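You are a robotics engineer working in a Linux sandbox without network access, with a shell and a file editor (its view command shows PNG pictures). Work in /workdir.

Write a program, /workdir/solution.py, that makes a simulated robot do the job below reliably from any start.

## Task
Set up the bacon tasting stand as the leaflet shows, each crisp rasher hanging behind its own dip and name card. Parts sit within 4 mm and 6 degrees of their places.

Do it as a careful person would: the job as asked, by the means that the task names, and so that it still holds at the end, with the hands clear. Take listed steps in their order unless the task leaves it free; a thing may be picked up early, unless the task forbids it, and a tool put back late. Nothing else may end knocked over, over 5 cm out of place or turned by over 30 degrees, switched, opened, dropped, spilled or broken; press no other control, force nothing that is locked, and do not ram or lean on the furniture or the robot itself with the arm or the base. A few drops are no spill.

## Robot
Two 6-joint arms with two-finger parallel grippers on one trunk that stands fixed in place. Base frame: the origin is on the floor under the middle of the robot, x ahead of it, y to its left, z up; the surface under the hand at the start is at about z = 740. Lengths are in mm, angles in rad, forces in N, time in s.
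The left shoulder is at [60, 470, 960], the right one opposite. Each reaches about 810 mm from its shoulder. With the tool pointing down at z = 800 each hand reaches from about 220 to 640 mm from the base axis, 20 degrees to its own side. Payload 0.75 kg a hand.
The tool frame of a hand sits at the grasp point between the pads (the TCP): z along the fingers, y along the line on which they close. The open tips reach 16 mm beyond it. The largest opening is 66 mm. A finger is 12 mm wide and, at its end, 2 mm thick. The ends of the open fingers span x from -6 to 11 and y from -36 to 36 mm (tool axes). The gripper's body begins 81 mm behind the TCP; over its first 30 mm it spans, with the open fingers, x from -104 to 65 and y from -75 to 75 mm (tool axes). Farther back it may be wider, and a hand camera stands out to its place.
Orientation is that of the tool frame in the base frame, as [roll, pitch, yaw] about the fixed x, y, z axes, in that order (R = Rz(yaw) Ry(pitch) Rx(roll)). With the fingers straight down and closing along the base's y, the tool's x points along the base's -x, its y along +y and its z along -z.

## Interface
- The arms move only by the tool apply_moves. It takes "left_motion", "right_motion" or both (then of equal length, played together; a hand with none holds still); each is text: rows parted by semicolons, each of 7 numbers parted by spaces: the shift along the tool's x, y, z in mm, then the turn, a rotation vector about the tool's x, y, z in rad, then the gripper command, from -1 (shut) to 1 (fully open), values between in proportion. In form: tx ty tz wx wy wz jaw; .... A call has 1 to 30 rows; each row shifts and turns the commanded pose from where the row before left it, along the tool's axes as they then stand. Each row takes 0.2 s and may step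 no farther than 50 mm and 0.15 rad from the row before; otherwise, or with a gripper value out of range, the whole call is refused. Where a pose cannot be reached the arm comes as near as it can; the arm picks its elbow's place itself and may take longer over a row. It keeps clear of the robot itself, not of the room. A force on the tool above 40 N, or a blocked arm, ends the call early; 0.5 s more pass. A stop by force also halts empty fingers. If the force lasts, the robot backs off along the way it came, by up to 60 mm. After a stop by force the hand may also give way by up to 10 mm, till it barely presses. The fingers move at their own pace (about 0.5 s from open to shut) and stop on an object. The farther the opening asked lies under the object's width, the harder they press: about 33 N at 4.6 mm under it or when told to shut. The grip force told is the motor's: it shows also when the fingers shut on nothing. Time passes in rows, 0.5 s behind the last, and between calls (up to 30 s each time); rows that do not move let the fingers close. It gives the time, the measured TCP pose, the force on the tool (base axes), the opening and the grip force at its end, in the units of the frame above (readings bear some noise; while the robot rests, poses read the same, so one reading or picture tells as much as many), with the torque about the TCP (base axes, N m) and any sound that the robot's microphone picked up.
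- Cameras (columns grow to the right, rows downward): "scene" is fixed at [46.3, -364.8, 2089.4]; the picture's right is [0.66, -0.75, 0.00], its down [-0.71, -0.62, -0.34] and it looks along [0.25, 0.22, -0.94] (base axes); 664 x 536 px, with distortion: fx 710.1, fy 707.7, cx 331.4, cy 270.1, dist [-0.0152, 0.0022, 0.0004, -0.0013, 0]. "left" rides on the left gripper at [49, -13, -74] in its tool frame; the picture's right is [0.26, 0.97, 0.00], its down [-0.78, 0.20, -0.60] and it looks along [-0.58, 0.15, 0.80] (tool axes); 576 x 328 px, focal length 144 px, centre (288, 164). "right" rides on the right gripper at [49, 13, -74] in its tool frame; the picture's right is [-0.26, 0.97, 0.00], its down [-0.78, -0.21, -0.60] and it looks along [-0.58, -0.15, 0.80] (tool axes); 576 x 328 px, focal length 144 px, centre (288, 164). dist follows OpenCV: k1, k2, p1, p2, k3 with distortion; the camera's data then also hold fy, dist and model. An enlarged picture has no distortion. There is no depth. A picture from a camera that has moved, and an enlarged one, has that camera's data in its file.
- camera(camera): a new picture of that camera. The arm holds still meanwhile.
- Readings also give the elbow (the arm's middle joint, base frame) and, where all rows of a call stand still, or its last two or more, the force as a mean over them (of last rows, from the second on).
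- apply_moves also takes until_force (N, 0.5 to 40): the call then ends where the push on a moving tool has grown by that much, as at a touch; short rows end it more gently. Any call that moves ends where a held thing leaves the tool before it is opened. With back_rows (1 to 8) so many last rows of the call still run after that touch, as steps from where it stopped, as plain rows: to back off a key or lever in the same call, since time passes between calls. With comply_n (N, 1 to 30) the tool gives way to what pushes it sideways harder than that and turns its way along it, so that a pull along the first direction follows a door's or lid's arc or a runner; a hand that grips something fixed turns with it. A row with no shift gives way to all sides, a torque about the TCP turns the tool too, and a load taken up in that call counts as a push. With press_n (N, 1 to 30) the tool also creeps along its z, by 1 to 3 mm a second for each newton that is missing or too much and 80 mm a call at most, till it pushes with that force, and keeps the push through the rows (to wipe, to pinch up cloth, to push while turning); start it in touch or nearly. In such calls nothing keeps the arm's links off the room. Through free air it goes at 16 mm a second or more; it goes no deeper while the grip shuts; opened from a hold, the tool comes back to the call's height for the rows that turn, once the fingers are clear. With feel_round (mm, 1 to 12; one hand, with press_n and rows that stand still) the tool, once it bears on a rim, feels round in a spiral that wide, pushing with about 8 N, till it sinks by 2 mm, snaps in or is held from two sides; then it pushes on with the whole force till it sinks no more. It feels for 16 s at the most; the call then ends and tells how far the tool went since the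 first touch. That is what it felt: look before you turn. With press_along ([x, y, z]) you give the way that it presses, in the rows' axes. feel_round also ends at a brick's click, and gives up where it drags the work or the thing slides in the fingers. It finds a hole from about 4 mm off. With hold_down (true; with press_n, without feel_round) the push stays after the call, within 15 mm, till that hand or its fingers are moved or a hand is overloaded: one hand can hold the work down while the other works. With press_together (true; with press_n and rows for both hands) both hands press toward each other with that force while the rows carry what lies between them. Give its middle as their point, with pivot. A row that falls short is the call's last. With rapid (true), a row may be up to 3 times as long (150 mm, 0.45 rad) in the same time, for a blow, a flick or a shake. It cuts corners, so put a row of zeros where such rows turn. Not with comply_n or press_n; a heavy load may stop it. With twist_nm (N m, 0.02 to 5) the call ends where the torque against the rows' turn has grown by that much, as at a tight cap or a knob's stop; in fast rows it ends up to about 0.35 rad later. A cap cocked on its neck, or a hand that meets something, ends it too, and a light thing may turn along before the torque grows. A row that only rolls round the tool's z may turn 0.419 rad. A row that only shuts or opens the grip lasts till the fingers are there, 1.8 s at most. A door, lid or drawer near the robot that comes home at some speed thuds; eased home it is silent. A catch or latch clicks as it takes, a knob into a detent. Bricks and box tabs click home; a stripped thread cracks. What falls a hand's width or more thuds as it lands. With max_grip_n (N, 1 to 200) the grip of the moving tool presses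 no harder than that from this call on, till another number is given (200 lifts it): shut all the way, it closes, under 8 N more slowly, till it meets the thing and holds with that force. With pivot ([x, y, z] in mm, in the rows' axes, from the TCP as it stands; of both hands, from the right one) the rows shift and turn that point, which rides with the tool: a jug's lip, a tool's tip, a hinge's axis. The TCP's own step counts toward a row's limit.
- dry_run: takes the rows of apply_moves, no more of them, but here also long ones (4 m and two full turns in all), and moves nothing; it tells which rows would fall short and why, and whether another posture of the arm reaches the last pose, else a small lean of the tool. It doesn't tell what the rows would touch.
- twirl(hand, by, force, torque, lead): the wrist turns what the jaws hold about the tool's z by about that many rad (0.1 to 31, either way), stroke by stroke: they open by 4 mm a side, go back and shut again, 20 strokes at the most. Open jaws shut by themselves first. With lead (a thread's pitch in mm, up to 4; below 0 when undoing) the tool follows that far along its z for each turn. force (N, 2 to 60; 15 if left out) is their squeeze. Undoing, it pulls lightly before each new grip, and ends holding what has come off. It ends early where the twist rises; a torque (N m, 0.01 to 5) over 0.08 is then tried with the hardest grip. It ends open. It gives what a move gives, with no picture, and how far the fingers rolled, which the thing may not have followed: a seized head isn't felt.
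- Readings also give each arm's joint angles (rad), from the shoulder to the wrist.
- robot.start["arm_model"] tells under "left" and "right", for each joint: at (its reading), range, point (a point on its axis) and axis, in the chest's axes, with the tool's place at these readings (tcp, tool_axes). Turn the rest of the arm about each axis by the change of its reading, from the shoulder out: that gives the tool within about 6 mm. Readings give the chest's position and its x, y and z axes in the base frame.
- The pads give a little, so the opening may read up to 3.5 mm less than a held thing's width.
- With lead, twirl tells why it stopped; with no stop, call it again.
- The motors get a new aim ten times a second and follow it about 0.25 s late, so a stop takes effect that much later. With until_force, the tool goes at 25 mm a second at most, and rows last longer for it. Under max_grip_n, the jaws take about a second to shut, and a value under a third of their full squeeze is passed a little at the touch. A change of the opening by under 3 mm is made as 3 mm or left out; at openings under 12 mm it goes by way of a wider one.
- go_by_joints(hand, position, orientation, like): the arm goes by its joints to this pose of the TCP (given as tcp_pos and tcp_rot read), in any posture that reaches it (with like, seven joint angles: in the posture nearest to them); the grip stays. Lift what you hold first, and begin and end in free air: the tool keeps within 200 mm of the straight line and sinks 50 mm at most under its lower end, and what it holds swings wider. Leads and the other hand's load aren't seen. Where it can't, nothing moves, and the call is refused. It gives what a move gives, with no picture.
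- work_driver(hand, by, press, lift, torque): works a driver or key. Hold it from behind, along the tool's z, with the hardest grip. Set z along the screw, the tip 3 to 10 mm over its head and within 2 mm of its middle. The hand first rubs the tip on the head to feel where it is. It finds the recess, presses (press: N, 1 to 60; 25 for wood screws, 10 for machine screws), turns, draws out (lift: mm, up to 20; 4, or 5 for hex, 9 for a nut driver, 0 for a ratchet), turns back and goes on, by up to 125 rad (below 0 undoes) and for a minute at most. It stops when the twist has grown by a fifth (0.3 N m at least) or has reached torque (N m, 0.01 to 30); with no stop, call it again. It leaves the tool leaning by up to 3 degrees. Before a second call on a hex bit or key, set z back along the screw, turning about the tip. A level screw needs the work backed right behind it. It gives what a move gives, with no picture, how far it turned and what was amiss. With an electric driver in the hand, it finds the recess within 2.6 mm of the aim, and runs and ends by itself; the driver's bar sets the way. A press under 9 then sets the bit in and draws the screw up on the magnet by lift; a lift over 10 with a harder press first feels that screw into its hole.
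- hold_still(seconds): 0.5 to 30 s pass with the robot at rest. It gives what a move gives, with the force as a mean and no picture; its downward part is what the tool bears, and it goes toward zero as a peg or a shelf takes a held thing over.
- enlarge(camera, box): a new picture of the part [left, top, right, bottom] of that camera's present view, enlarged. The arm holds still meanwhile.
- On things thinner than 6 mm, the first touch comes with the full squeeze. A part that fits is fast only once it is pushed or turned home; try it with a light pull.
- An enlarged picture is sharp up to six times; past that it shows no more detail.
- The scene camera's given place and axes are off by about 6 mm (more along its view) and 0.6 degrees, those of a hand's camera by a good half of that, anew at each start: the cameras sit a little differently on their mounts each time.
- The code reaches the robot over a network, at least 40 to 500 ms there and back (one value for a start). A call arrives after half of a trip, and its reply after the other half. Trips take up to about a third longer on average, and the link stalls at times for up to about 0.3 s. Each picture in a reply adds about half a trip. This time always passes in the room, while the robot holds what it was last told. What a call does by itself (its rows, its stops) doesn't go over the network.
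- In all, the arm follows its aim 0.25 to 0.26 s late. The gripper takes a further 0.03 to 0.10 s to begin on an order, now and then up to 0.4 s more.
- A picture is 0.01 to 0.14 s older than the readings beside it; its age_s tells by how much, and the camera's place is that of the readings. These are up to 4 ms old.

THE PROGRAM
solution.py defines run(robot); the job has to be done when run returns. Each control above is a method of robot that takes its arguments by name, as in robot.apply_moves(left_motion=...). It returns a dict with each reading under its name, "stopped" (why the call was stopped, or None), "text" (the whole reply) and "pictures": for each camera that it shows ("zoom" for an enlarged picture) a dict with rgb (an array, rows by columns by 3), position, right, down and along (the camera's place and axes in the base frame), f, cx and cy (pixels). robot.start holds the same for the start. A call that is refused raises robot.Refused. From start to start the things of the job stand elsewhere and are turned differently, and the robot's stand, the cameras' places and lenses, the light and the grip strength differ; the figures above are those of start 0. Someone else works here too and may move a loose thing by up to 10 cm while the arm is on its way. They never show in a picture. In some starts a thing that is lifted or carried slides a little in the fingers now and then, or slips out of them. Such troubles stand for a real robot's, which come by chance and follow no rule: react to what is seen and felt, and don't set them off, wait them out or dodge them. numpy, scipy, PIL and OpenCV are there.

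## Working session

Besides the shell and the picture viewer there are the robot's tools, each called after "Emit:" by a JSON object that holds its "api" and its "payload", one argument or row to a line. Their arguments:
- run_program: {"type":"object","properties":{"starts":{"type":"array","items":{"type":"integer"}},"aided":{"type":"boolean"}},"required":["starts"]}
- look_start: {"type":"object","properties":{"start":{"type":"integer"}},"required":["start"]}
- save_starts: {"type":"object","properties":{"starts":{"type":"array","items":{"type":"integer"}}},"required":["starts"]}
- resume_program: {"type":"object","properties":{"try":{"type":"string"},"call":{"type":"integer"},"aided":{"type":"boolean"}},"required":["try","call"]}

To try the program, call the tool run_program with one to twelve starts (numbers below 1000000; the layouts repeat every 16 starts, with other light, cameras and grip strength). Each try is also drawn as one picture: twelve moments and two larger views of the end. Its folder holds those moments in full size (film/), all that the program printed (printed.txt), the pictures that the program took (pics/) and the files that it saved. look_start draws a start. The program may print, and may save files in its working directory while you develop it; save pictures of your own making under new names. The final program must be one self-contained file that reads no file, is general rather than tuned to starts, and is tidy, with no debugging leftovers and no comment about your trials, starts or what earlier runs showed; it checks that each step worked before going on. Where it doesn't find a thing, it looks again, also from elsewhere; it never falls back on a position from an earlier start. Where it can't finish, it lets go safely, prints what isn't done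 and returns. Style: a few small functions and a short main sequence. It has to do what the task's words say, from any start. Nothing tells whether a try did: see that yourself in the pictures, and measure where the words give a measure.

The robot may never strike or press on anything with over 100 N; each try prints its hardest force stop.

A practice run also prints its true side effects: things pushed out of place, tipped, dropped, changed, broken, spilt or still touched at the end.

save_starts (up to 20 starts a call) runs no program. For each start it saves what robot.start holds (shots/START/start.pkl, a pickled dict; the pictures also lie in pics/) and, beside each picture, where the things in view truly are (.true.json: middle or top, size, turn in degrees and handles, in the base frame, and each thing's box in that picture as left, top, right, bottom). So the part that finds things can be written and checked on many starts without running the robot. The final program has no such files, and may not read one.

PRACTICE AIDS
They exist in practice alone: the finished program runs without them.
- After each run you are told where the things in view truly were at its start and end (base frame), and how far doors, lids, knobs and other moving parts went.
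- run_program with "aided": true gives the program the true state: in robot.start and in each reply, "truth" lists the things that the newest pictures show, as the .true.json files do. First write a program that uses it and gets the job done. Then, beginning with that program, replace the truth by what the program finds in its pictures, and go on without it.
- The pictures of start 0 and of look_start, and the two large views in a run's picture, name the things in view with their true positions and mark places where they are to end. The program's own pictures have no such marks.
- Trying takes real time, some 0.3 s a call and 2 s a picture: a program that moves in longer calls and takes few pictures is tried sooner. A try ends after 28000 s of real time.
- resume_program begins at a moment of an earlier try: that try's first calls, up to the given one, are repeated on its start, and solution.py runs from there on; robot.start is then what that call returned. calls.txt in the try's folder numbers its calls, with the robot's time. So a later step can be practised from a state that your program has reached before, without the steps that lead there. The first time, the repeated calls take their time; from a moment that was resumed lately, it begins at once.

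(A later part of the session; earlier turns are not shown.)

```bash
cd /workdir; ls; ls src dev 2>/dev/null; cat src/a_base.py src/b_things.py
```

```text
dev
pics
runs
shots
solution.py
src
start0
tmp
dev:
ba.py
cal1.py
cal2.py
cal3.py
cal4.py
dyn.py
dyn2.py
fit0.py
kin0.py
lay.py
lib.py
p_servo.py
p_survey.py
plib.py
plot.py
probe_geo.py
s1.py
s2.py
s3.py
s4.py
shape.py
t2.py
t_survey.py
util.py
v1.py
v10.py
v11.py
v12.py
v2.py
v3.py
v4.py
v5.py
v6.py
v7.py
v8.py
v9.py
views.py

src:
a_base.py
b_things.py
c_vision.py
d_arm.py
e_world.py
"""Sets up the bacon tasting stand in the leaflet's order: cups, cards, posts, rail, rashers.

Lengths are in mm and poses are 4 x 4 matrices. Every thing is found by fitting a model of its
edges to the pictures; the arms are calibrated against the stand before the work begins.
"""
import itertools
from dataclasses import dataclass

import cv2
import numpy as np
from scipy.optimize import least_squares, linear_sum_assignment
from scipy.spatial import ConvexHull
from scipy.spatial.transform import Rotation

TABLE = 740.0
DEG = np.pi / 180
inv, norm = np.linalg.inv, np.linalg.norm


class Trouble(Exception):
    """A step did not work out."""


# ---------------------------------------------------------------- poses and kinematics

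def pose(rotation=np.eye(3), position=(0, 0, 0)):
    T = np.eye(4)
    T[:3, :3], T[:3, 3] = rotation, position
    return T


def rz(a):
    c, s = np.cos(a), np.sin(a)
    return np.array([[c, -s, 0], [s, c, 0], [0, 0, 1]])


def ry(a):
    c, s = np.cos(a), np.sin(a)
    return np.array([[c, 0, s], [0, 1, 0], [-s, 0, c]])


def turn(vector):
    return cv2.Rodrigues(np.array(vector, float))[0]


def rotvec(R):
    return Rotation.from_matrix(R).as_rotvec()


def at(x=0, y=0, z=0, yaw=0):
    return pose(rz(yaw), (x, y, z))


def twist(v):
    return pose(turn(v[:3]), v[3:6])


def carry(T, points):
    return np.asarray(points, float) @ T[:3, :3].T + T[:3, 3]


def wrap(angle):
    return (angle + np.pi) % (2 * np.pi) - np.pi


def yaw_of(T):
    return np.arctan2(T[1, 0], T[0, 0])


def lean_of(T):
    return np.arccos(np.clip(T[2, 2], -1, 1))


def grid(*axes):
    return np.array(list(itertools.product(*axes)), float)


def spread(half, step):
    return np.arange(-(half // step), half // step + 1) * step


UPPER_ARM, FOREARM, HAND = np.array([59.55, 0, 300]), 300.0, 199.7


def forward(q):
    """The tool's pose from the shoulder at these joint angles."""
    upper = rz(q[0]) @ ry(q[1])
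    fore = upper @ ry(q[2])
    tool = fore @ rz(q[3]) @ ry(q[4]) @ rz(q[5])
    return pose(tool, upper @ UPPER_ARM + FOREARM * fore[:, 2] + HAND * tool[:, 2])


def inverse(T):
    """The elbow-up joint angles of a tool pose; the elbow is straight where it is out of reach."""
    wrist, a, crank = T[:3, 3] - HAND * T[:3, 2], norm(UPPER_ARM), np.arctan2(*UPPER_ARM[::2])
    bend = np.arccos(np.clip((wrist @ wrist - a * a - FOREARM ** 2) / (2 * a * FOREARM), -1, 1))
    swing = np.arctan2(wrist[1], wrist[0])
    lift = np.arctan2(norm(wrist[:2]), wrist[2]) - np.arctan2(FOREARM * np.sin(bend), a + FOREARM * np.cos(bend))
    M = (rz(swing) @ ry(lift + bend)).T @ T[:3, :3]
    return np.array([swing, lift - crank, bend + crank, np.arctan2(M[1, 2], M[0, 2]),
                     np.arccos(np.clip(M[2, 2], -1, 1)), np.arctan2(M[2, 1], -M[2, 0])])


# ---------------------------------------------------------------- shapes
# An edge is a row of: point, tangent, direction to the inside, colour step towards the inside.

def tone(*rgb):
    return np.array(rgb) / norm(rgb)


DARK, LIGHT, ANY = tone(-1, -1, -1), tone(1, 1, 1), np.zeros(3)
BRASS, WOOD, VIVID = tone(.55, .25, -.8), tone(.5, -.1, -.85), tone(.1, -.3, -1)


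def stroke(a, b, inward, colour, spacing=4):
    a, b = np.array(a, float), np.array(b, float)
    n = max(3, int(norm(b - a) / spacing))
    rest = np.full((n, 9), [*(b - a) / norm(b - a), *inward, *colour])
    return np.hstack([a + (np.arange(n)[:, None] + .5) / n * (b - a), rest])


def ring(centre, radius, colour, n=24):
    a = np.arange(n) * 2 * np.pi / n
    out = np.stack([np.cos(a), np.sin(a), 0 * a], 1)
    return np.hstack([centre + radius * out, out @ rz(-np.pi / 2), -out, np.full((n, 3), colour)])


def polygon(corners, colour, spacing=4):
    corners = np.array(corners, float)
    return np.vstack([stroke(a, b, corners.mean(0) - (a + b) / 2, colour, spacing)
                      for a, b in zip(corners, np.roll(corners, 1, 0))])


def rectangle(x, y, half_x, half_y, z, colour, spacing=4):
    edges = polygon([(x + i * half_x, y + j * half_y, z) for i, j in ((1, 1), (-1, 1), (-1, -1), (1, -1))], colour, spacing)
    edges[:, 6:9] /= norm(edges[:, 6:9], axis=1, keepdims=True)
    return edges


def far(edges, eye, slope=0.0):
    """Those edges whose inside is turned to the eye; a negative slope takes more of them."""
    sight = eye - edges[:, :3]
    return edges[np.sum(sight * edges[:, 6:9], 1) > slope * abs(sight[:, 2])]


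def near(edges, eye, slope=0.0):
    sight = eye - edges[:, :3]
    return edges[np.sum(sight * edges[:, 6:9], 1) <= slope * abs(sight[:, 2])]


def flanks(eye, radius, low, high, colour, spacing=3):
    """The two outlines of an upright cylinder."""
    half, spacing = np.arccos(radius / max(norm(eye[:2]), radius)), spacing * norm(eye - [0, 0, high]) / (norm(eye[:2]) + 1)
    outs = [rz(np.arctan2(eye[1], eye[0]) + s * half)[:, 0] for s in (-1, 1)]
    return np.vstack([stroke(radius * o + [0, 0, low], radius * o + [0, 0, high], -o, colour, spacing) for o in outs])


def outline(eye, low, high, colour, spacing=4, along=(0, 1, 2), inner=False):
    """A box's outline; with inner, also the edges between two faces that are both in sight."""
    ends, found = np.array([low, high], float), [np.zeros((0, 12))]
    seen = np.array([eye < ends[0], eye > ends[1]])
    for k, s, t in itertools.product(along, (0, 1), (0, 1)):
        i, j = (k + 1) % 3, (k + 2) % 3
        both = seen[s, i] and seen[t, j]
        if seen[s, i] != seen[t, j] or (inner and both):
            a, inward = ends.copy(), np.zeros(3)
            a[:, i], a[:, j], inward[i], inward[j] = ends[s, i], ends[t, j], 1 - 2 * s, 1 - 2 * t
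            found.append(stroke(*a, inward, ANY if both else colour, spacing))
    return np.vstack(found)


class Solid:
    """A convex body."""

    def __init__(self, corners):
        self.corners = np.array(corners, float)
        self.planes = np.unique(ConvexHull(self.corners).equations.round(6), axis=0)


def box(low, high):
    return Solid(grid(*zip(low, high)))


def column(x, y, radius, low, high):
    return Solid(np.vstack([ring((x, y, z), radius * 1.02, ANY, 12)[:, :3] for z in (low, high)]))


class Bodies:
    """Solids in their places, each with its owner: a list of (owner, pose, solid)."""

    def __init__(self, placed):
        self.owners = [owner for owner, _, _ in placed]
        self.corners = [carry(T, solid.corners) for _, T, solid in placed]
        self.planes = [solid.planes @ inv(T) for _, T, solid in placed]
        self.packed = [(np.vstack(rows), np.cumsum([0] + [len(r) for r in rows[:-1]])) if placed else None
                       for rows in (self.corners, self.planes)]

    def beyond(self, other):
        """For each of these solids and each of the other's, how far the latter lies outside a face of the former."""
        (planes, plane_starts), (corners, corner_starts) = self.packed[1], other.packed[0]
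        heights = planes[:, :3] @ corners.T + planes[:, 3:]
        return np.maximum.reduceat(np.minimum.reduceat(heights, corner_starts, 1), plane_starts, 0)

    def gap(self, other):
        return np.maximum(self.beyond(other), other.beyond(self).T).min()


# ---------------------------------------------------------------- the things of the job

COLUMNS = {'maple': -120, 'pepper': -40, 'chilli': 40, 'herb': 120}
BOARD, WELL_Y, WELL_Z, SLOT_Y, SOCKET_X, SOCKET_Y, SOCKET_Z, SHOULDER = 22, -12, 10, -68, 168, 50, 10, 150
SOCKETS, HOLDER_SLOTS = (-SOCKET_X, SOCKET_X), (-72, -24, 24, 72)
STAND_FACE, STAND_FOOT = rectangle(0, 0, 190, 85, BOARD - .4, DARK, 7), rectangle(0, 0, 190, 85, 0, DARK, 14)
WELL_RIMS = np.vstack([ring((x, WELL_Y, BOARD - .4), 24, DARK, 32) for x in COLUMNS.values()])
STAND_LIPS = np.vstack([rectangle(x, SLOT_Y, 31.05, 4.8, 31.25, LIGHT, 5) for x in COLUMNS.values()])
SOCKET_RIMS = np.vstack([ring((x, SOCKET_Y, 36), r, c) for x in SOCKETS for r, c in ((13, LIGHT), (9.6, DARK))])
HOLDER_LIPS = np.vstack([rectangle(0, y, 31.05, 4.8, 21.25, LIGHT, 8) for y in HOLDER_SLOTS])
EYE_RIMS, EYE_FEET, EYE_HOLES = (np.vstack([ring((x, 0, z), r, c) for x in SOCKETS])
                                 for z, r, c in ((14, 10.3, BRASS), (0, 10.3, BRASS), (14, 6.35, DARK)))
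SHEET = pose(turn([61.2 * DEG, 0, 0]), (0, 0, 3))


def stand_edges(eye):
    rims = far(WELL_RIMS, eye, .15)
    floors = rims * ([1] * 9 + [-1] * 3) - 12.4 * np.eye(12)[2]
    return [far(STAND_FACE, eye), near(STAND_FOOT, eye, -.15), rims, floors, far(STAND_LIPS, eye, -.05), SOCKET_RIMS]


def leaflet_edges(eye):
    edges = np.vstack([rectangle(0, 151.5, 210, 151.5, 0, ANY, 20), rectangle(152, 64, 45, 20.5, 0, DARK, 8),
                       polygon([(-196, 189, 0), (-117, 173, 0), (-105, 195, 0), (-182, 210, 0)], DARK, 8)])
    return [np.hstack([carry(SHEET, edges[:, :3]), edges[:, 3:6] @ SHEET[:3, :3].T, edges[:, 6:9] @ SHEET[:3, :3].T, edges[:, 9:]])]


def rack_edges(eye):
    return [rectangle(0, 0, 144.5, 39.5, 3, ANY, 8), outline(eye, (-130, -5, 106), (130, 5, 116), ANY, 12, along=[0]),
            *[outline(eye, (x - 1.5, -11.5, 3), (x + 1.5, 11.5, 116), ANY, 12) for x in (-135, 135)]]


def holder_edges(eye):
    return [outline(eye, (-37.7, -89.7, 0), (37.7, 89.7, 12), WOOD, 6), far(HOLDER_LIPS, eye, -.05)]


def block_edges(eye):
    return [outline(eye, (-50, -25, 0), (50, 25, 29.6), WOOD)]


def cup_edges(eye):
    return [ring((0, 0, 35), 20.25, VIVID, 36), far(ring((0, 0, 35), 22.8, LIGHT, 36), eye, -.1),
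            flanks(eye, 23, 5, 33, ANY, 2), near(ring((0, 0, 2), 22.8, ANY, 36), eye, -.2)]


def card_edges(eye):
    return [outline(eye, (-27.9, -.9, 0), (27.9, .9, 44), VIVID, 2, inner=True)]


def post_edges(eye):
    top = ring((0, 0, SHOULDER), 7, BRASS, 16)
    return [flanks(eye, 7, 3, SHOULDER, BRASS, 2.5), flanks(eye, 3.45, SHOULDER + 3, 163, BRASS, 2), far(top, eye, -.1),
            near(top, eye, -.1) * ([1] * 9 + [0] * 3), near(ring((0, 0, .5), 6.8, ANY, 32), eye, -.03)]


def rail_edges(eye):
    return [outline(eye, (-156, -5, 2), (156, 5, 12), WOOD, 4, along=[0]), EYE_HOLES,
            far(EYE_RIMS[abs(EYE_RIMS[:, 0]) > 160], eye, -.1), near(EYE_FEET[abs(EYE_FEET[:, 0]) > 160], eye, -.15)]


def rasher_edges(eye):
    end = np.sign(eye[0])
    found = [stroke((-14.7 * end, -6, 1.8), (-14.7 * end, 6, 1.8), (end, 0, 0), VIVID, 1.2),
             stroke((14.7 * end, -5, 0), (14.7 * end, 5, 0), (-end, 0, 1), VIVID, 1.2)]
    for s in (-1, 1):
        if s * eye[1] > 8.3 - eye[2] / 15:
            found += [stroke((x, s * 8.3, -3), (x, s * 11, -45), (-x, 0, 0), VIVID, 5) for x in (-14.7, 14.7)]
        else:
            found += [stroke((-13, s * 7.8, 1), (13, s * 7.8, 1), (0, -s, -1), VIVID, 2.5),
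                      stroke((14.7 * end, s * 8.3, -3), (14.7 * end, s * 10, -30), (-end, -s, 0), ANY, 5)]
    return found


def finger_edges(eye):
    """The tips of the open fingers."""
    return [stroke(np.multiply(a, [1, s, 1]), np.multiply(b, [1, s, 1]), inward, DARK, 1.5) for s in (-1, 1)
            for a, b, inward in (((6.9, 36.3, 15), (12.8, 49, -14), (-1, -s, 0)), ((-1.5, 33, 15.5), (5.5, 33, 15.5), (0, 0, -1)),
                                 ((-2.9, 33, 15), (-10.6, 34.9, -14), (1, 0, 0)))]


@dataclass(eq=False)
class Kind:
    """What things of one sort look like, and how they are handled."""
    name: str
    edges: callable
    solids: list
    period: float = 180          # degrees after which it looks the same; 0 if it is round
    core: object = None          # points that show its flavour's colour
    palette: dict = None         # those colours, as tint() gives them
    width: float = 0             # between the pads
    opening: float = 66
    force: float = 200
    depth: float = 0             # how far it sinks into its seat
    grasps: tuple = ()           # the fingertips' x and z on it, and the hand's tilt in degrees
    leans: tuple = ((0,), (0,))  # sideways leans in degrees that it bears when taken and when put
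    slopes: tuple = (0,)         # of its way out of the seat, along its x


STAND = Kind('stand', stand_edges, [box((-190, -85, 0), (190, 85, BOARD))]
             + [box((x - 31, SLOT_Y - 4.6, BOARD), (x + 31, SLOT_Y + 4.6, 31)) for x in COLUMNS.values()]
             + [column(x, SOCKET_Y, 12.6, BOARD, 36) for x in SOCKETS], 360)
LEAFLET = Kind('leaflet', leaflet_edges, [Solid([(x, y, z) for x in (-215, 215) for y, z in ((-5, 0), (145, 275), (230, 0))])], 360)
RACK = Kind('rack', rack_edges, [box((-145, -40, 0), (145, 40, 3)), box((-135, -5, 106), (135, 5, 116))]
            + [box((x - 2, -12, 3), (x + 2, 12, 117)) for x in (-135, 135)])
HOLDER = Kind('card holder', holder_edges, [box((-38, -90, 0), (38, 90, 12))]
              + [box((-31, y - 4.6, 12), (31, y + 4.6, 21)) for y in HOLDER_SLOTS])
BLOCK = Kind('post block', block_edges, [box((-50, -25, 0), (50, 25, 30))])
CUP = Kind('cup', cup_edges, [column(0, 0, 23, 0, 36)], 0, grid(spread(12, 4), spread(12, 4), [33]),
           {'maple': (1.25, .96), 'pepper': (.31, .1), 'chilli': (.78, .05), 'herb': (.5, .77)},
           46, 66, 15, 12, [(0, 21, t) for t in (0, 10, 20, 28, 35)])
CARD = Kind('card', card_edges, [box((-28, -1, 0), (28, 1, 44))], 180, grid(spread(24, 4), [0], [18, 22, 32, 36, 40]),
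            {'maple': (.59, .42), 'pepper': (.12, .08), 'chilli': (.45, .08), 'herb': (.1, .3)},
            2, 24, 200, 9.3, [(x, 31, t) for x, t in ((0, 0), (0, 15), (0, 28), (-8, 35), (-16, 40))], ((0, 4, -4, 8, -8), (0, 3, -3)))
POST = Kind('post', post_edges, [column(0, 0, 7, 0, SHOULDER), column(0, 0, 3.5, SHOULDER, 171)], 0, None, None,
            14, 46, 200, 26, [(0, z, t) for z, t in ((120, 10), (120, 25), (105, 40), (88, 50), (75, 60))])
RAIL = Kind('rail', rail_edges, [box((-158, -5, 2), (158, 5, 12))] + [column(x, 0, 10, 0, 14) for x in SOCKETS], 180, None, None,
            10, 36, 200, 21, [(x, 4.5 + t / 30, t) for x, t in ((0, 0), (0, 15), (0, 28), (-25, 35), (-50, 38))], ((0, 4, -4), (0,)))
RASHER = Kind('rasher', rasher_edges, [Solid([(x, s * y, z) for x in (-15, 15) for s in (-1, 1) for y, z in ((8.4, 2), (16, -85))])],
              180, grid(spread(10, 2), [-4, 0, 4], [-2, 1]),
              {'maple': (1.09, .63), 'pepper': (.29, .07), 'chilli': (.86, .14), 'herb': (.56, .48)},
              17, 42, 8, 86, [(x, -8, t) for x, t in ((0, 0), (0, 15), (0, 28), (-4, 39))], ((0, 5, -5), (0, 8, -8, 15, -15)), (0, -.4, -.8))
FINGERS = Kind('fingers', finger_edges, [])


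@dataclass(eq=False)
class Thing:
    kind: Kind
    label: str = ''
    T: object = None             # its pose; None while it is not found
    support: object = None       # the thing that it stands in or hangs on
    goal: object = None          # its pose on the finished stand

    def __str__(self):
        return ('the %s %s' % (self.label, self.kind.name)).replace('  ', ' ')

    def bodies(self, T=None):
        return [(self, self.T if T is None else T, solid) for solid in self.kind.solids]
```

```bash
cd /workdir; cat src/c_vision.py src/e_world.py
```

```text
# ---------------------------------------------------------------- seeing

def sample(image, pixels, how=cv2.INTER_LINEAR, border=cv2.BORDER_REPLICATE):
    return cv2.remap(image, pixels.astype(np.float32), None, how, borderMode=border)


def strength(steps, colour):
    """How far colour steps go the expected way; their size where any way will do."""
    size = np.sqrt(np.einsum('...i,...i', steps, steps))
    return np.where(colour.any(-1), np.einsum('...i,...i', steps, colour), 0.7 * size)


class View:
    """A picture, its camera's pose, and the hands and other bodies that may stand in the way."""

    def __init__(self, picture, T, hands=(), bodies=()):
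        self.T, self.f, self.centre = T, picture['f'], np.array([picture['cx'], picture['cy']]) - 0.5
        self.rgb = cv2.GaussianBlur(picture['rgb'].astype(np.float32), (0, 0), 0.8)
        self.hands, self.bodies = [*hands], Bodies([*hands, *bodies])

    def pixels(self, points):
        local = (points - self.T[:3, 3]) @ self.T[:3, :3]
        return local[..., :2] / np.maximum(local[..., 2:], 1) * self.f + self.centre

    def pixel_size(self, points):
        return np.maximum((points - self.T[:3, 3]) @ self.T[:3, 2], 1) / self.f

    def shows(self, points, owner=None):
        pixels, eye = self.pixels(points), self.T[:3, 3]
        seen = ((pixels > 3) & (pixels < np.array(self.rgb.shape[1::-1]) - 4)).all(1)
        if self.bodies.owners and seen.any():
            (planes, starts), rays = self.bodies.packed[1], points[seen] - eye
            slope = rays @ planes[:, :3].T
            crossing = (0.7 - planes[:, :3] @ eye - planes[:, 3]) / np.where(slope == 0, 1e-9, slope)
            enters = np.maximum.reduceat(np.where(slope < 0, crossing, 0), starts, 1)
            leaves = np.minimum.reduceat(np.where(slope >= 0, crossing, 9), starts, 1)
            hidden = (enters < leaves) & ((1 - enters) * norm(rays, axis=1, keepdims=True) > 4)
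            seen[seen] = ~hidden[:, [other is not owner for other in self.bodies.owners]].any(1)
        return seen

    def edges(self, thing, T):
        """The thing's edges that this view should show if it stood at T."""
        edges = np.vstack(thing.kind.edges(carry(inv(T), self.T[:3, 3])))
        return edges[self.shows(carry(T, edges[:, :3]), thing)]

    def normals(self, edges, T):
        """Where the edges lie in the picture, and the direction across them to the inside."""
        pixels, ahead, inside = (self.pixels(carry(T, edges[:, :3] + 0.05 * d)) for d in (0, edges[:, 3:6], edges[:, 6:9]))
        across = (ahead - pixels)[:, ::-1] * [-1, 1]
        across *= np.sign(np.sum(across * (inside - pixels), 1, keepdims=True))
        return pixels, across / (norm(across, axis=1, keepdims=True) + 1e-12)

    def match(self, edges, T, reach):
        """For each edge the best colour step within reach (px): its pixel, its normal, and if there is one."""
        pixels, across = self.normals(edges, T)
        offsets = spread(reach + 2, 0.5)
        profile = sample(self.rgb, pixels[:, None] + across[:, None] * offsets[:, None], cv2.INTER_CUBIC)
        steps = strength((profile[:, 2:] - profile[:, :-2]) / (profile.mean(1, keepdims=True) + 15), edges[:, None, 9:])
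        before, here, after, offsets = steps[:, :-2], steps[:, 1:-1], steps[:, 2:], offsets[2:-2]
        merit = ((here > before) & (here >= after)) * np.minimum(here, 0.3) * np.exp(-0.5 * (offsets / reach) ** 2)
        best = np.arange(len(edges)), merit.argmax(1)
        shift = offsets[best[1]] + 0.25 * (before - after)[best] / np.minimum((before + after - 2 * here)[best], -1e-9)
        found = merit[best] > 0.035
        return pixels + across * np.where(found, shift, 0)[:, None], across, found

    def tint(self, thing, T):
        """How red and how green the thing is, measured by the table's brightness and less any white gloss."""
        points = carry(T, thing.kind.core)
        seen = self.shows(points, thing)
        table = np.percentile(self.rgb[::8, ::8], 75, axis=(0, 1))
        light = (sample(self.rgb, self.pixels(points[seen] if seen.any() else points)[None])[0] / table) ** 2.2
        return np.sqrt(np.median(light - light.min(1, keepdims=True), 0))[:2]


def search(view, thing, poses, shifts, blur):
    """Tries each pose with each shift; gives the best (merit, pose) for each pose, best first."""
    results, slopes = [], {}
    for T in poses:
        edges = view.edges(thing, T)
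        if len(edges) < 6:
            continue
        edges = edges[::len(edges) // 60 + 1]
        points = carry(T, edges[:, :3])
        sigma = 1.5 ** round(np.log(np.clip(blur / np.median(view.pixel_size(points)), 1, 25)) / np.log(1.5))
        if sigma not in slopes:
            shade = cv2.GaussianBlur(np.log(view.rgb + 15), (0, 0), sigma)
            slopes[sigma] = [cv2.Sobel(shade, -1, i, 1 - i, scale=sigma * 0.31) for i in (1, 0)]
        across, pixels = view.normals(edges, T)[1].astype(np.float32), view.pixels(points + shifts[:, None])
        steps = sum(sample(slopes[sigma][i], pixels, border=cv2.BORDER_CONSTANT) * across[:, i:i + 1] for i in (0, 1))
        merit = np.clip(strength(steps, edges[:, 9:].astype(np.float32)), -0.1, 0.25).sum(1) / (len(edges) + 8)
        results.append((merit.max(), at(*shifts[merit.argmax()]) @ T))
    return sorted(results, key=lambda result: -result[0])


def adjust(sightings, x, doubt, reach):
    """Fits the unknowns x, whose prior is 0 give or take doubt, to the edges found within reach (mm).
    A sighting is (view, thing, place), with the thing at place(x). Gives the share that agrees, and x."""
    for span in reach * np.array([1, .7, .45, .3, .15, 0, 0]):
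        seen = []
        for view, thing, place in sightings:
            T = place(x)
            edges = view.edges(thing, T)
            if len(edges) > 3:
                size = np.median(view.pixel_size(carry(T, edges[:, :3])))
                grain = np.hypot(0.4, 0.15 / size)
                radius = np.clip(span / size, 1.5 + 2 * grain, 30)
                seen.append((view, place, edges[:, :3], *view.match(edges, T, radius), grain, radius / 4))
        if not seen:
            return 0.0, x

        def errors(x):
            return np.concatenate([np.sum((v.pixels(carry(f(x), p)) - m) * n, 1) for v, f, p, m, n, *_ in seen])
        found, grain, scale, count = np.hstack([np.broadcast_arrays(*s[5:], s[5].sum()) for s in seen])
        error = errors(x)
        jacobian = np.stack([errors(x + d) - error for d in np.eye(len(x)) * 1e-5], 1) / 1e-5
        for _ in range(3):
            weight = found / (1 + (error / scale) ** 2) / (grain ** 2 * np.maximum(1, count / 25))
            x = x - np.linalg.solve(jacobian.T * weight @ jacobian + np.diag(doubt ** -2.0),
                                    jacobian.T @ (weight * error) + x / doubt ** 2)
            error = errors(x)
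    return np.sum(found * (abs(error) < 2.5 * grain)) / (len(found) + 5), x


def fit(views, thing, T, doubt, reach, about=None):
    """Refines a pose that is good to doubt: turns in degrees, then shifts, on its own axes or those of about."""
    about = T if about is None else about
    rest = inv(about) @ T

    def place(x):
        return about @ twist(x) @ rest
    share, x = adjust([(view, thing, place) for view in views], np.zeros(6), np.multiply(doubt, [DEG] * 3 + [1] * 3), reach)
    return share, place(x)


def best_of(fits):
    return max(fits, key=lambda result: result[0])


# ---------------------------------------------------------------- the table and what is on it

TABLE_TOP = [('table', np.eye(4), box((100, -1200, 0), (1400, 1200, TABLE)))]
TRUNK = [('trunk', np.eye(4), box((-120, -600, 780), (181, 600, 843)))]
RESTING, SEATED = (.4, .4, 3, 6, 6, 1), (1.5, 1.5, 1.5, 2.5, 2.5, 1)
RAIL_Z = SOCKET_Z + SHOULDER


class World:
    def __init__(self, robot):
        self.robot, self.arms = robot, [Arm(robot, 'left'), Arm(robot, 'right')]
        self.scene_lens = robot.start['pictures']['scene']
        self.scene_pose = matrix_of(self.scene_lens)
        self.fixtures = [Thing(kind) for kind in (STAND, LEAFLET, RACK, HOLDER, BLOCK)]
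        self.stand, _, self.rack, self.holder, self.block = self.fixtures
        self.rail = Thing(RAIL, goal=at(0, SOCKET_Y, RAIL_Z))

        def flavoured(kind, y, z):
            return [Thing(kind, flavour, goal=at(x, y, z)) for flavour, x in COLUMNS.items()]
        self.steps = [flavoured(CUP, WELL_Y, WELL_Z), flavoured(CARD, SLOT_Y, BOARD),
                      [Thing(POST, label, goal=at(x, SOCKET_Y, SOCKET_Z)) for label, x in zip(('first', 'second'), SOCKETS)],
                      [self.rail], flavoured(RASHER, SOCKET_Y, RAIL_Z + 12)]
        self.parts = sum(self.steps, [])
        self.things = self.fixtures + self.parts

    def bodies(self, *but):
        return TRUNK + [body for thing in self.things if thing.T is not None and thing not in but for body in thing.bodies()]

    def obstacles(self, *but):
        return Bodies(self.bodies(*but) + TABLE_TOP)

    def shift(self, thing, T):
        """Gives a thing a new pose; what it bears goes along."""
        for other in self.parts:
            if other.support is thing and other.T is not None and thing.T is not None:
                self.shift(other, T @ inv(thing.T) @ other.T)
        thing.T = T

    def goal_seat(self, part):
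        """The part's place as (support, pose on it)."""
        if part.kind is RASHER:
            return self.rail, at(carry(inv(self.rail.T) @ self.stand.T, part.goal[:3, 3])[0], 0, 12)
        return self.stand, part.goal

    def seats(self, kind):
        """All places that are made for this kind of part."""
        stores = {CARD: [(self.holder, at(0, y, 12)) for y in HOLDER_SLOTS], POST: [(self.block, at(x, 0, 4)) for x in (-27, 27)],
                  RASHER: [(self.rack, at(x, 0, 116)) for x in (-93, -31, 31, 93)]}
        ready = self.stand.T is not None and (kind is not RASHER or self.is_placed(self.rail, 8))
        goals = [self.goal_seat(part) for part in self.parts if part.kind is kind and ready]
        return [seat for seat in goals + stores.get(kind, []) if seat[0].T is not None]

    def is_placed(self, part, within=3.0):
        if part.T is None or self.stand.T is None:
            return False
        off, period = inv(self.stand.T @ part.goal) @ part.T, part.kind.period
        return norm(off[:3, 3]) < within and lean_of(off) < 5 * DEG and (not period or abs(np.sin(yaw_of(off))) < 5 * DEG)

    def look(self, arm, points=None, most=6):
        picture = arm.snap(points, most)
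        if arm.load:
            arm.load.T = arm.tool @ arm.held
        return View(picture, arm.tool @ arm.mount, fingers(arm.tool, arm.gap), self.bodies())

    def overview(self):
        """The scene camera's view, put together from four enlarged quarters."""
        height, width = self.scene_lens['rgb'].shape[:2]
        rgb, first = np.zeros((2 * height, 2 * width, 3), np.uint8), None
        for x, y in grid((0, width), (0, height)).astype(int).tolist():
            tile = self.robot.enlarge(camera='scene', box=[x // 2, y // 2, (x + width) // 2, (y + height) // 2])['pictures']['zoom']
            first = first or tile
            s = first['f'] / tile['f']
            shift = [first[c] - .5 - s * (tile[c] - .5) - corner for c, corner in (('cx', x), ('cy', y))]
            rgb[y:y + height, x:x + width] = cv2.warpAffine(tile['rgb'], np.c_[s * np.eye(2), shift], (width, height),
                                                            flags=cv2.INTER_CUBIC, borderMode=cv2.BORDER_REPLICATE)
        return View(dict(first, rgb=rgb), self.scene_pose)


def on_table(view, thing, count):
    """Likely poses of a thing anywhere on the table."""
    kind, view.bodies = thing.kind, Bodies([])
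    size = max(norm(solid.corners[:, :2], axis=1).max() for solid in kind.solids)
    blur, tile = (2, 60) if kind is CUP else (3 + size / 100, 200)
    yaws = np.arange(0, kind.period * DEG, 2.2 * blur / size) if kind.period else [0]
    if kind is LEAFLET:
        yaws = spread(.9, 2.2 * blur / size) - np.pi / 2
    tiles = grid(np.arange(170 + tile / 2, 900, tile), spread(700, tile))
    step = tile / np.ceil(tile / (1.8 * blur))
    shifts = grid(spread(tile / 2, step), spread(tile / 2, step), [0])
    ranked = search(view, thing, [at(x, y, TABLE, yaw) for x, y in tiles for yaw in yaws], shifts, blur)
    return [(T, None) for _, T in ranked[:count]]


def sift(world, view, things, places, known):
    """Tries these (pose, support) for things of one kind; gives the finds (share, thing, tint), best first."""
    kind, finds, kept = things[0].kind, [], []
    view.bodies = Bodies(view.hands + world.bodies(*things, *[t for t in world.things if t.kind is kind and t not in known]))
    for T, support in places:
        share, T = fit([view], things[0], T, SEATED if support else RESTING, 3 if support else 6)
        tint = view.tint(things[0], T) if kind.palette else None
        if share > 0.4 and (tint is None or min(norm(tint - colour) for colour in kind.palette.values()) < 0.3):
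            finds.append((share, Thing(kind, T=T, support=support), tint))
    for find in sorted(finds, key=lambda find: -find[0]):
        rivals = [t for t in known + [k[1] for k in kept] if t.kind is kind or not (find[1].support or t.support)]
        if not rivals or Bodies(find[1].bodies()).gap(Bodies([body for t in rivals for body in t.bodies()])) > -(1 if kind is CARD else 5):
            kept.append(find)
    return kept[:len(things)]


def spot(world, view, things, known):
    """Looks in a view for things of one kind, and gives those that it finds their poses and supports."""
    kind = things[0].kind
    places = [(support.T @ seat, support) for support, seat in world.seats(kind)]
    places += [(thing.T, thing.support) for thing in things if thing.T is not None]
    finds = sift(world, view, things, places, known)
    if kind not in (CARD, POST, RASHER) and sum(share > 0.72 for share, _, _ in finds) < len(things):
        finds = sift(world, view, things, places + on_table(view, things[0], 6 * len(things)), known)
    costs = np.array([[norm(tint - kind.palette[thing.label]) if kind.palette else
                       norm((inv(world.stand.T @ thing.goal) @ find.T)[:3, 3]) ** 2 if kind is POST else 0
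                       for _, find, tint in finds] for thing in things])
    found = []
    for i, j in zip(*linear_sum_assignment(costs)):
        if not kind.palette or costs[i, j] < 0.35:
            world.shift(things[i], finds[j][1].T)
            things[i].support = finds[j][1].support
            found.append(things[i])
    return found


def hidden(world, view, thing):
    if thing.T is None:
        return False
    view.bodies = Bodies(view.hands + world.bodies())
    return len(view.edges(thing, thing.T)) < 0.4 * len(np.vstack(thing.kind.edges(carry(inv(thing.T), view.T[:3, 3]))))


def survey(world, views):
    """Finds all things anew. One that the first view cannot show is taken to be where it was."""
    known = []
    for n, view in enumerate(views):
        for kind in dict.fromkeys(thing.kind for thing in world.things):
            known += [t for t in world.things if t.kind is kind and n == 0 and hidden(world, view, t)]
            wanted = [t for t in world.things if t.kind is kind and t not in known]
            if wanted and (kind is STAND or world.stand.T is not None):
                known += spot(world, view, wanted, known)
        if len(known) == len(world.things):
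            return
    for thing in world.things:
        if thing not in known:
            thing.T = None
```

```bash
cd /workdir; cat src/d_arm.py
```

```text
# ---------------------------------------------------------------- the arms

DOWN, TIP = np.diag([-1.0, 1.0, -1.0]), np.array([2.0, 0, 16])
LOWER = np.array([-2.9, -1.6, 0.55, -2.2, 0.27, -2.85])
UPPER = np.array([2.9, 1.12, 2.85, 2.2, 2.1, 2.85])
TRAIL_NOISE = np.array([1.2, 1.5, 1.5, 3, 4, 4]) * 1e-3
FINGER = Solid([(TIP[0] + s * half, y, z) for half, ys, z in ((5.3, (0, 2.5), 16), (24, (4, 33), -50)) for s in (-1, 1) for y in ys])
KNUCKLE = box((-26, 4, -85), (30, 42, -46))
HAND_BODY = [box((-44, -78, -132), (32, 78, -79)), box((-107, -31, -138), (0, 31, -78)),
             box((0, -30, -112), (67, 30, -64)), box((-48, -48, -250), (48, 48, -130))]
FOREARM_BODY = box((-45, -45, -FOREARM), (45, 45, 0))


def matrix_of(picture):
    axes = np.stack([picture['right'], picture['down'], picture['along']], 1)
    return pose(Rotation.from_matrix(axes).as_matrix(), picture['position'])


def line(A, B, step=20.0):
    """The poses on the straight way from A to B."""
    shift, spin = B[:3, 3] - A[:3, 3], rotvec(A[:3, :3].T @ B[:3, :3])
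    n = int(max(norm(shift) / step, norm(spin) / 0.12)) + 1
    return [pose(A[:3, :3] @ turn(spin * t), A[:3, 3] + shift * t) for t in np.arange(1, n + 1) / n]


def fingers(T, gap):
    mirrors = [T @ np.diag([1, s, 1, 1]) @ at(0, gap / 2) for s in (-1, 1)]
    return [('hand', U, solid) for U in mirrors for solid in (FINGER, KNUCKLE)]


def enlarge(robot, camera, view, points, most=6):
    """A picture of that part of a camera's whole view which holds the points."""
    size = np.array(view.rgb.shape[1::-1])
    pixels = np.clip(view.pixels(points), 0, size)
    span = size * np.clip(np.max((np.ptp(pixels, axis=0) + 12) / size), 1 / most, 1)
    corner = np.clip((pixels.min(0) + pixels.max(0) - span) / 2, 0, size - span)
    return robot.enlarge(camera=camera, box=[int(v) for v in (*corner, *corner + span)])['pictures']['zoom']


class Arm:
    """One arm. It corrects for its joints' zero errors, and learns how far each joint trails its
    command: by a sag, plus a play whose sign is that of the joint's last motion."""

    def __init__(self, robot, side):
        self.robot, self.side, self.sign = robot, side, 1 if side == 'left' else -1
        self.shoulder = np.array([60.0, 470 * self.sign, 960])
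        self.zeros, self.opening, self.load, self.held = np.zeros(6), 66.0, None, None
        self.lag = np.array([[0, -5, 0, 0, 0, 0], [5, 14, 8.5, 6, 3, 6]]).T * 1e-3
        self.lag_doubt = np.tile(np.diag([4e-3, 2e-3]) ** 2, (6, 1, 1))
        self.read(robot.start)
        self.command, self.lens = self.tool, robot.start['pictures'][side]
        self.mount = self.given_mount = inv(self.tool) @ matrix_of(self.lens)
        self.parked = self.unpolar([self.sign * np.pi / 2, 300, 120, 0, 0, 0])

    def read(self, reply):
        """Takes in a reply. The coarse joint readings are refined by the finer pose reading."""
        back = inv(pose(Rotation.from_euler('xyz', reply[self.side + '_tcp_rot']).as_matrix(), reply[self.side + '_tcp_pos']))
        coarse = np.delete(reply[self.side + '_joint angles'], 2) * np.where([1, 0, 0, 1, 0, 1], -self.sign, 1)

        def misfit(q):
            error = back @ self.pose_at(q)
            return np.r_[(q - coarse) / 6e-4, rotvec(error[:3, :3]) / 1e-3, error[:3, 3] / 0.08]
        self.q, self.gap = least_squares(misfit, coarse, max_nfev=3).x, reply[self.side + '_finger_gap']
        if self.load:
            self.load.T = self.tool @ self.held

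    def pose_at(self, q):
        return at(*self.shoulder) @ forward(q)

    def angles_at(self, T):
        return inverse(at(*-self.shoulder) @ T)

    @property
    def tool(self):
        return self.pose_at(self.q + self.zeros)

    def strain(self, T):
        """How far (rad) the joints lie beyond their comfortable range at this pose; below 0 within it."""
        q = self.angles_at(T) - self.zeros
        return max((LOWER - q).max(), (q - UPPER).max())

    def within_reach(self, T):
        """The pose, drawn towards the shoulder as far as need be."""
        wrist = T[:3, 3] - HAND * T[:3, 2] - self.shoulder
        excess = max(0, 1 - np.sqrt(max(585 ** 2 - wrist[2] ** 2, 0)) / norm(wrist[:2]))
        return at(*-excess * wrist[:2]) @ T

    def bodies(self, T, gap):
        q = self.angles_at(T)
        forearm = pose(rz(q[0]) @ ry(q[1] + q[2]), T[:3, 3] - HAND * T[:3, 2])
        return fingers(T, gap) + [('hand', T, solid) for solid in HAND_BODY] + [('hand', forearm, FOREARM_BODY)]

    def rows_to(self, q, step=45):
        """The rows that take the command to these joint readings."""
        rows = []
        for T in line(self.command, self.pose_at(q), step):
            move, self.command = inv(self.command) @ T, T
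            rows.append(' '.join('%.6f' % v for v in (*move[:3, 3], *rotvec(move[:3, :3]), self.opening / 33 - 1)))
        return rows

    def send(self, rows, **options):
        for i in range(0, len(rows), 30):
            reply = self.robot.apply_moves(**{self.side + '_motion': ';'.join(rows[i:i + 30])}, **options)
            self.read(reply)
            if reply['stopped']:
                self.command, self.lag_doubt[:, 0, 0] = self.pose_at(self.q), 1e-4
                raise Trouble('the %s arm was stopped: %s' % (self.side, reply['stopped']))

    def follow(self, poses, learn=True):
        """Moves through the poses and then slackens, so that friction holds the joints still."""
        rows, start, last, way = [], self.q, self.q, np.zeros(6)
        for T in poses:
            q = self.angles_at(T) - self.zeros
            moving = abs(q - last) > 5e-4
            way, last = np.where(moving, np.sign(q - last), way), np.where(moving, q, last)
            aim = q + self.lag[:, 0] + way * self.lag[:, 1]
            rows += self.rows_to(aim)
        for slack in np.linspace(0, 1, 4):
            rows += self.rows_to(aim - slack * way * self.lag[:, 1])
        self.send(rows)
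        if learn:
            self.learn(aim - self.q, way, min(norm(q - start), 1))

    def learn(self, trailing, way, distance):
        self.lag_doubt += np.diag([5e-4 + 4e-3 * distance, 1e-4 + 5e-4 * distance]) ** 2
        for j in np.flatnonzero(way):
            h, P = np.array([1, way[j]]), self.lag_doubt[j]
            gain = P @ h / (h @ P @ h + TRAIL_NOISE[j] ** 2)
            self.lag[j] += gain * (trailing[j] - h @ self.lag[j])
            self.lag_doubt[j] = P - np.outer(gain, h @ P)

    def move(self, T, step=12.0, learn=True):
        self.follow(line(self.tool, T, step), learn)

    def miss(self, T, point=TIP):
        """How far a point that rides with the tool lies from where pose T would put it."""
        return carry(self.tool, point) - carry(T, point)

    def settle(self, T, within, point=TIP):
        for _ in range(4):
            if norm(self.miss(T, point) * [1, 1, .6]) < within:
                return
            self.move(T, 4)

    def grip(self, opening, force=200):
        self.opening = opening
        self.send(self.rows_to(self.angles_at(self.command)) * 4, max_grip_n=force)

    def polar(self, T):
        """A pose as swing, radius and height about the shoulder, heading from the swing, and lean."""
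        x, y, z = T[:3, 3] - self.shoulder
        swing, upright = np.arctan2(y, x), T[:3, :3] @ DOWN
        heading = np.arctan2(upright[1, 0] - upright[0, 1], upright[0, 0] + upright[1, 1])
        return np.r_[swing, np.hypot(x, y), z, wrap(heading - swing), rotvec(rz(-heading) @ upright)[:2]]

    def unpolar(self, p):
        return pose(rz(p[0] + p[3]) @ turn([*p[4:], 0]) @ DOWN, self.shoulder + rz(p[0]) @ [p[1], 0, p[2]])

    def arc(self, A, B):
        """The poses on the way round the shoulder from A to B, eased at both ends."""
        a, b = self.polar(A), self.polar(B)
        n = int(np.max(abs(b - a) * [max(a[1], b[1]) / 28, 1 / 28, 1 / 28, 10, 10, 10])) + 2
        t = np.arange(1, n + 1) / n
        return [self.within_reach(self.unpolar(a + (b - a) * s)) for s in t - np.sin(2 * np.pi * t) / 16]

    def snap(self, points=None, most=6):
        """A picture from the hand's camera, enlarged about the points; it also renews the joint readings."""
        whole = View(self.lens, self.tool @ self.mount)
        picture = enlarge(self.robot, self.side, whole, points, 1 if points is None else most) if points is not None \
            else self.robot.camera(camera=self.side)['pictures'][self.side]
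        self.q = self.angles_at(matrix_of(picture) @ inv(self.given_mount))
        return picture
```

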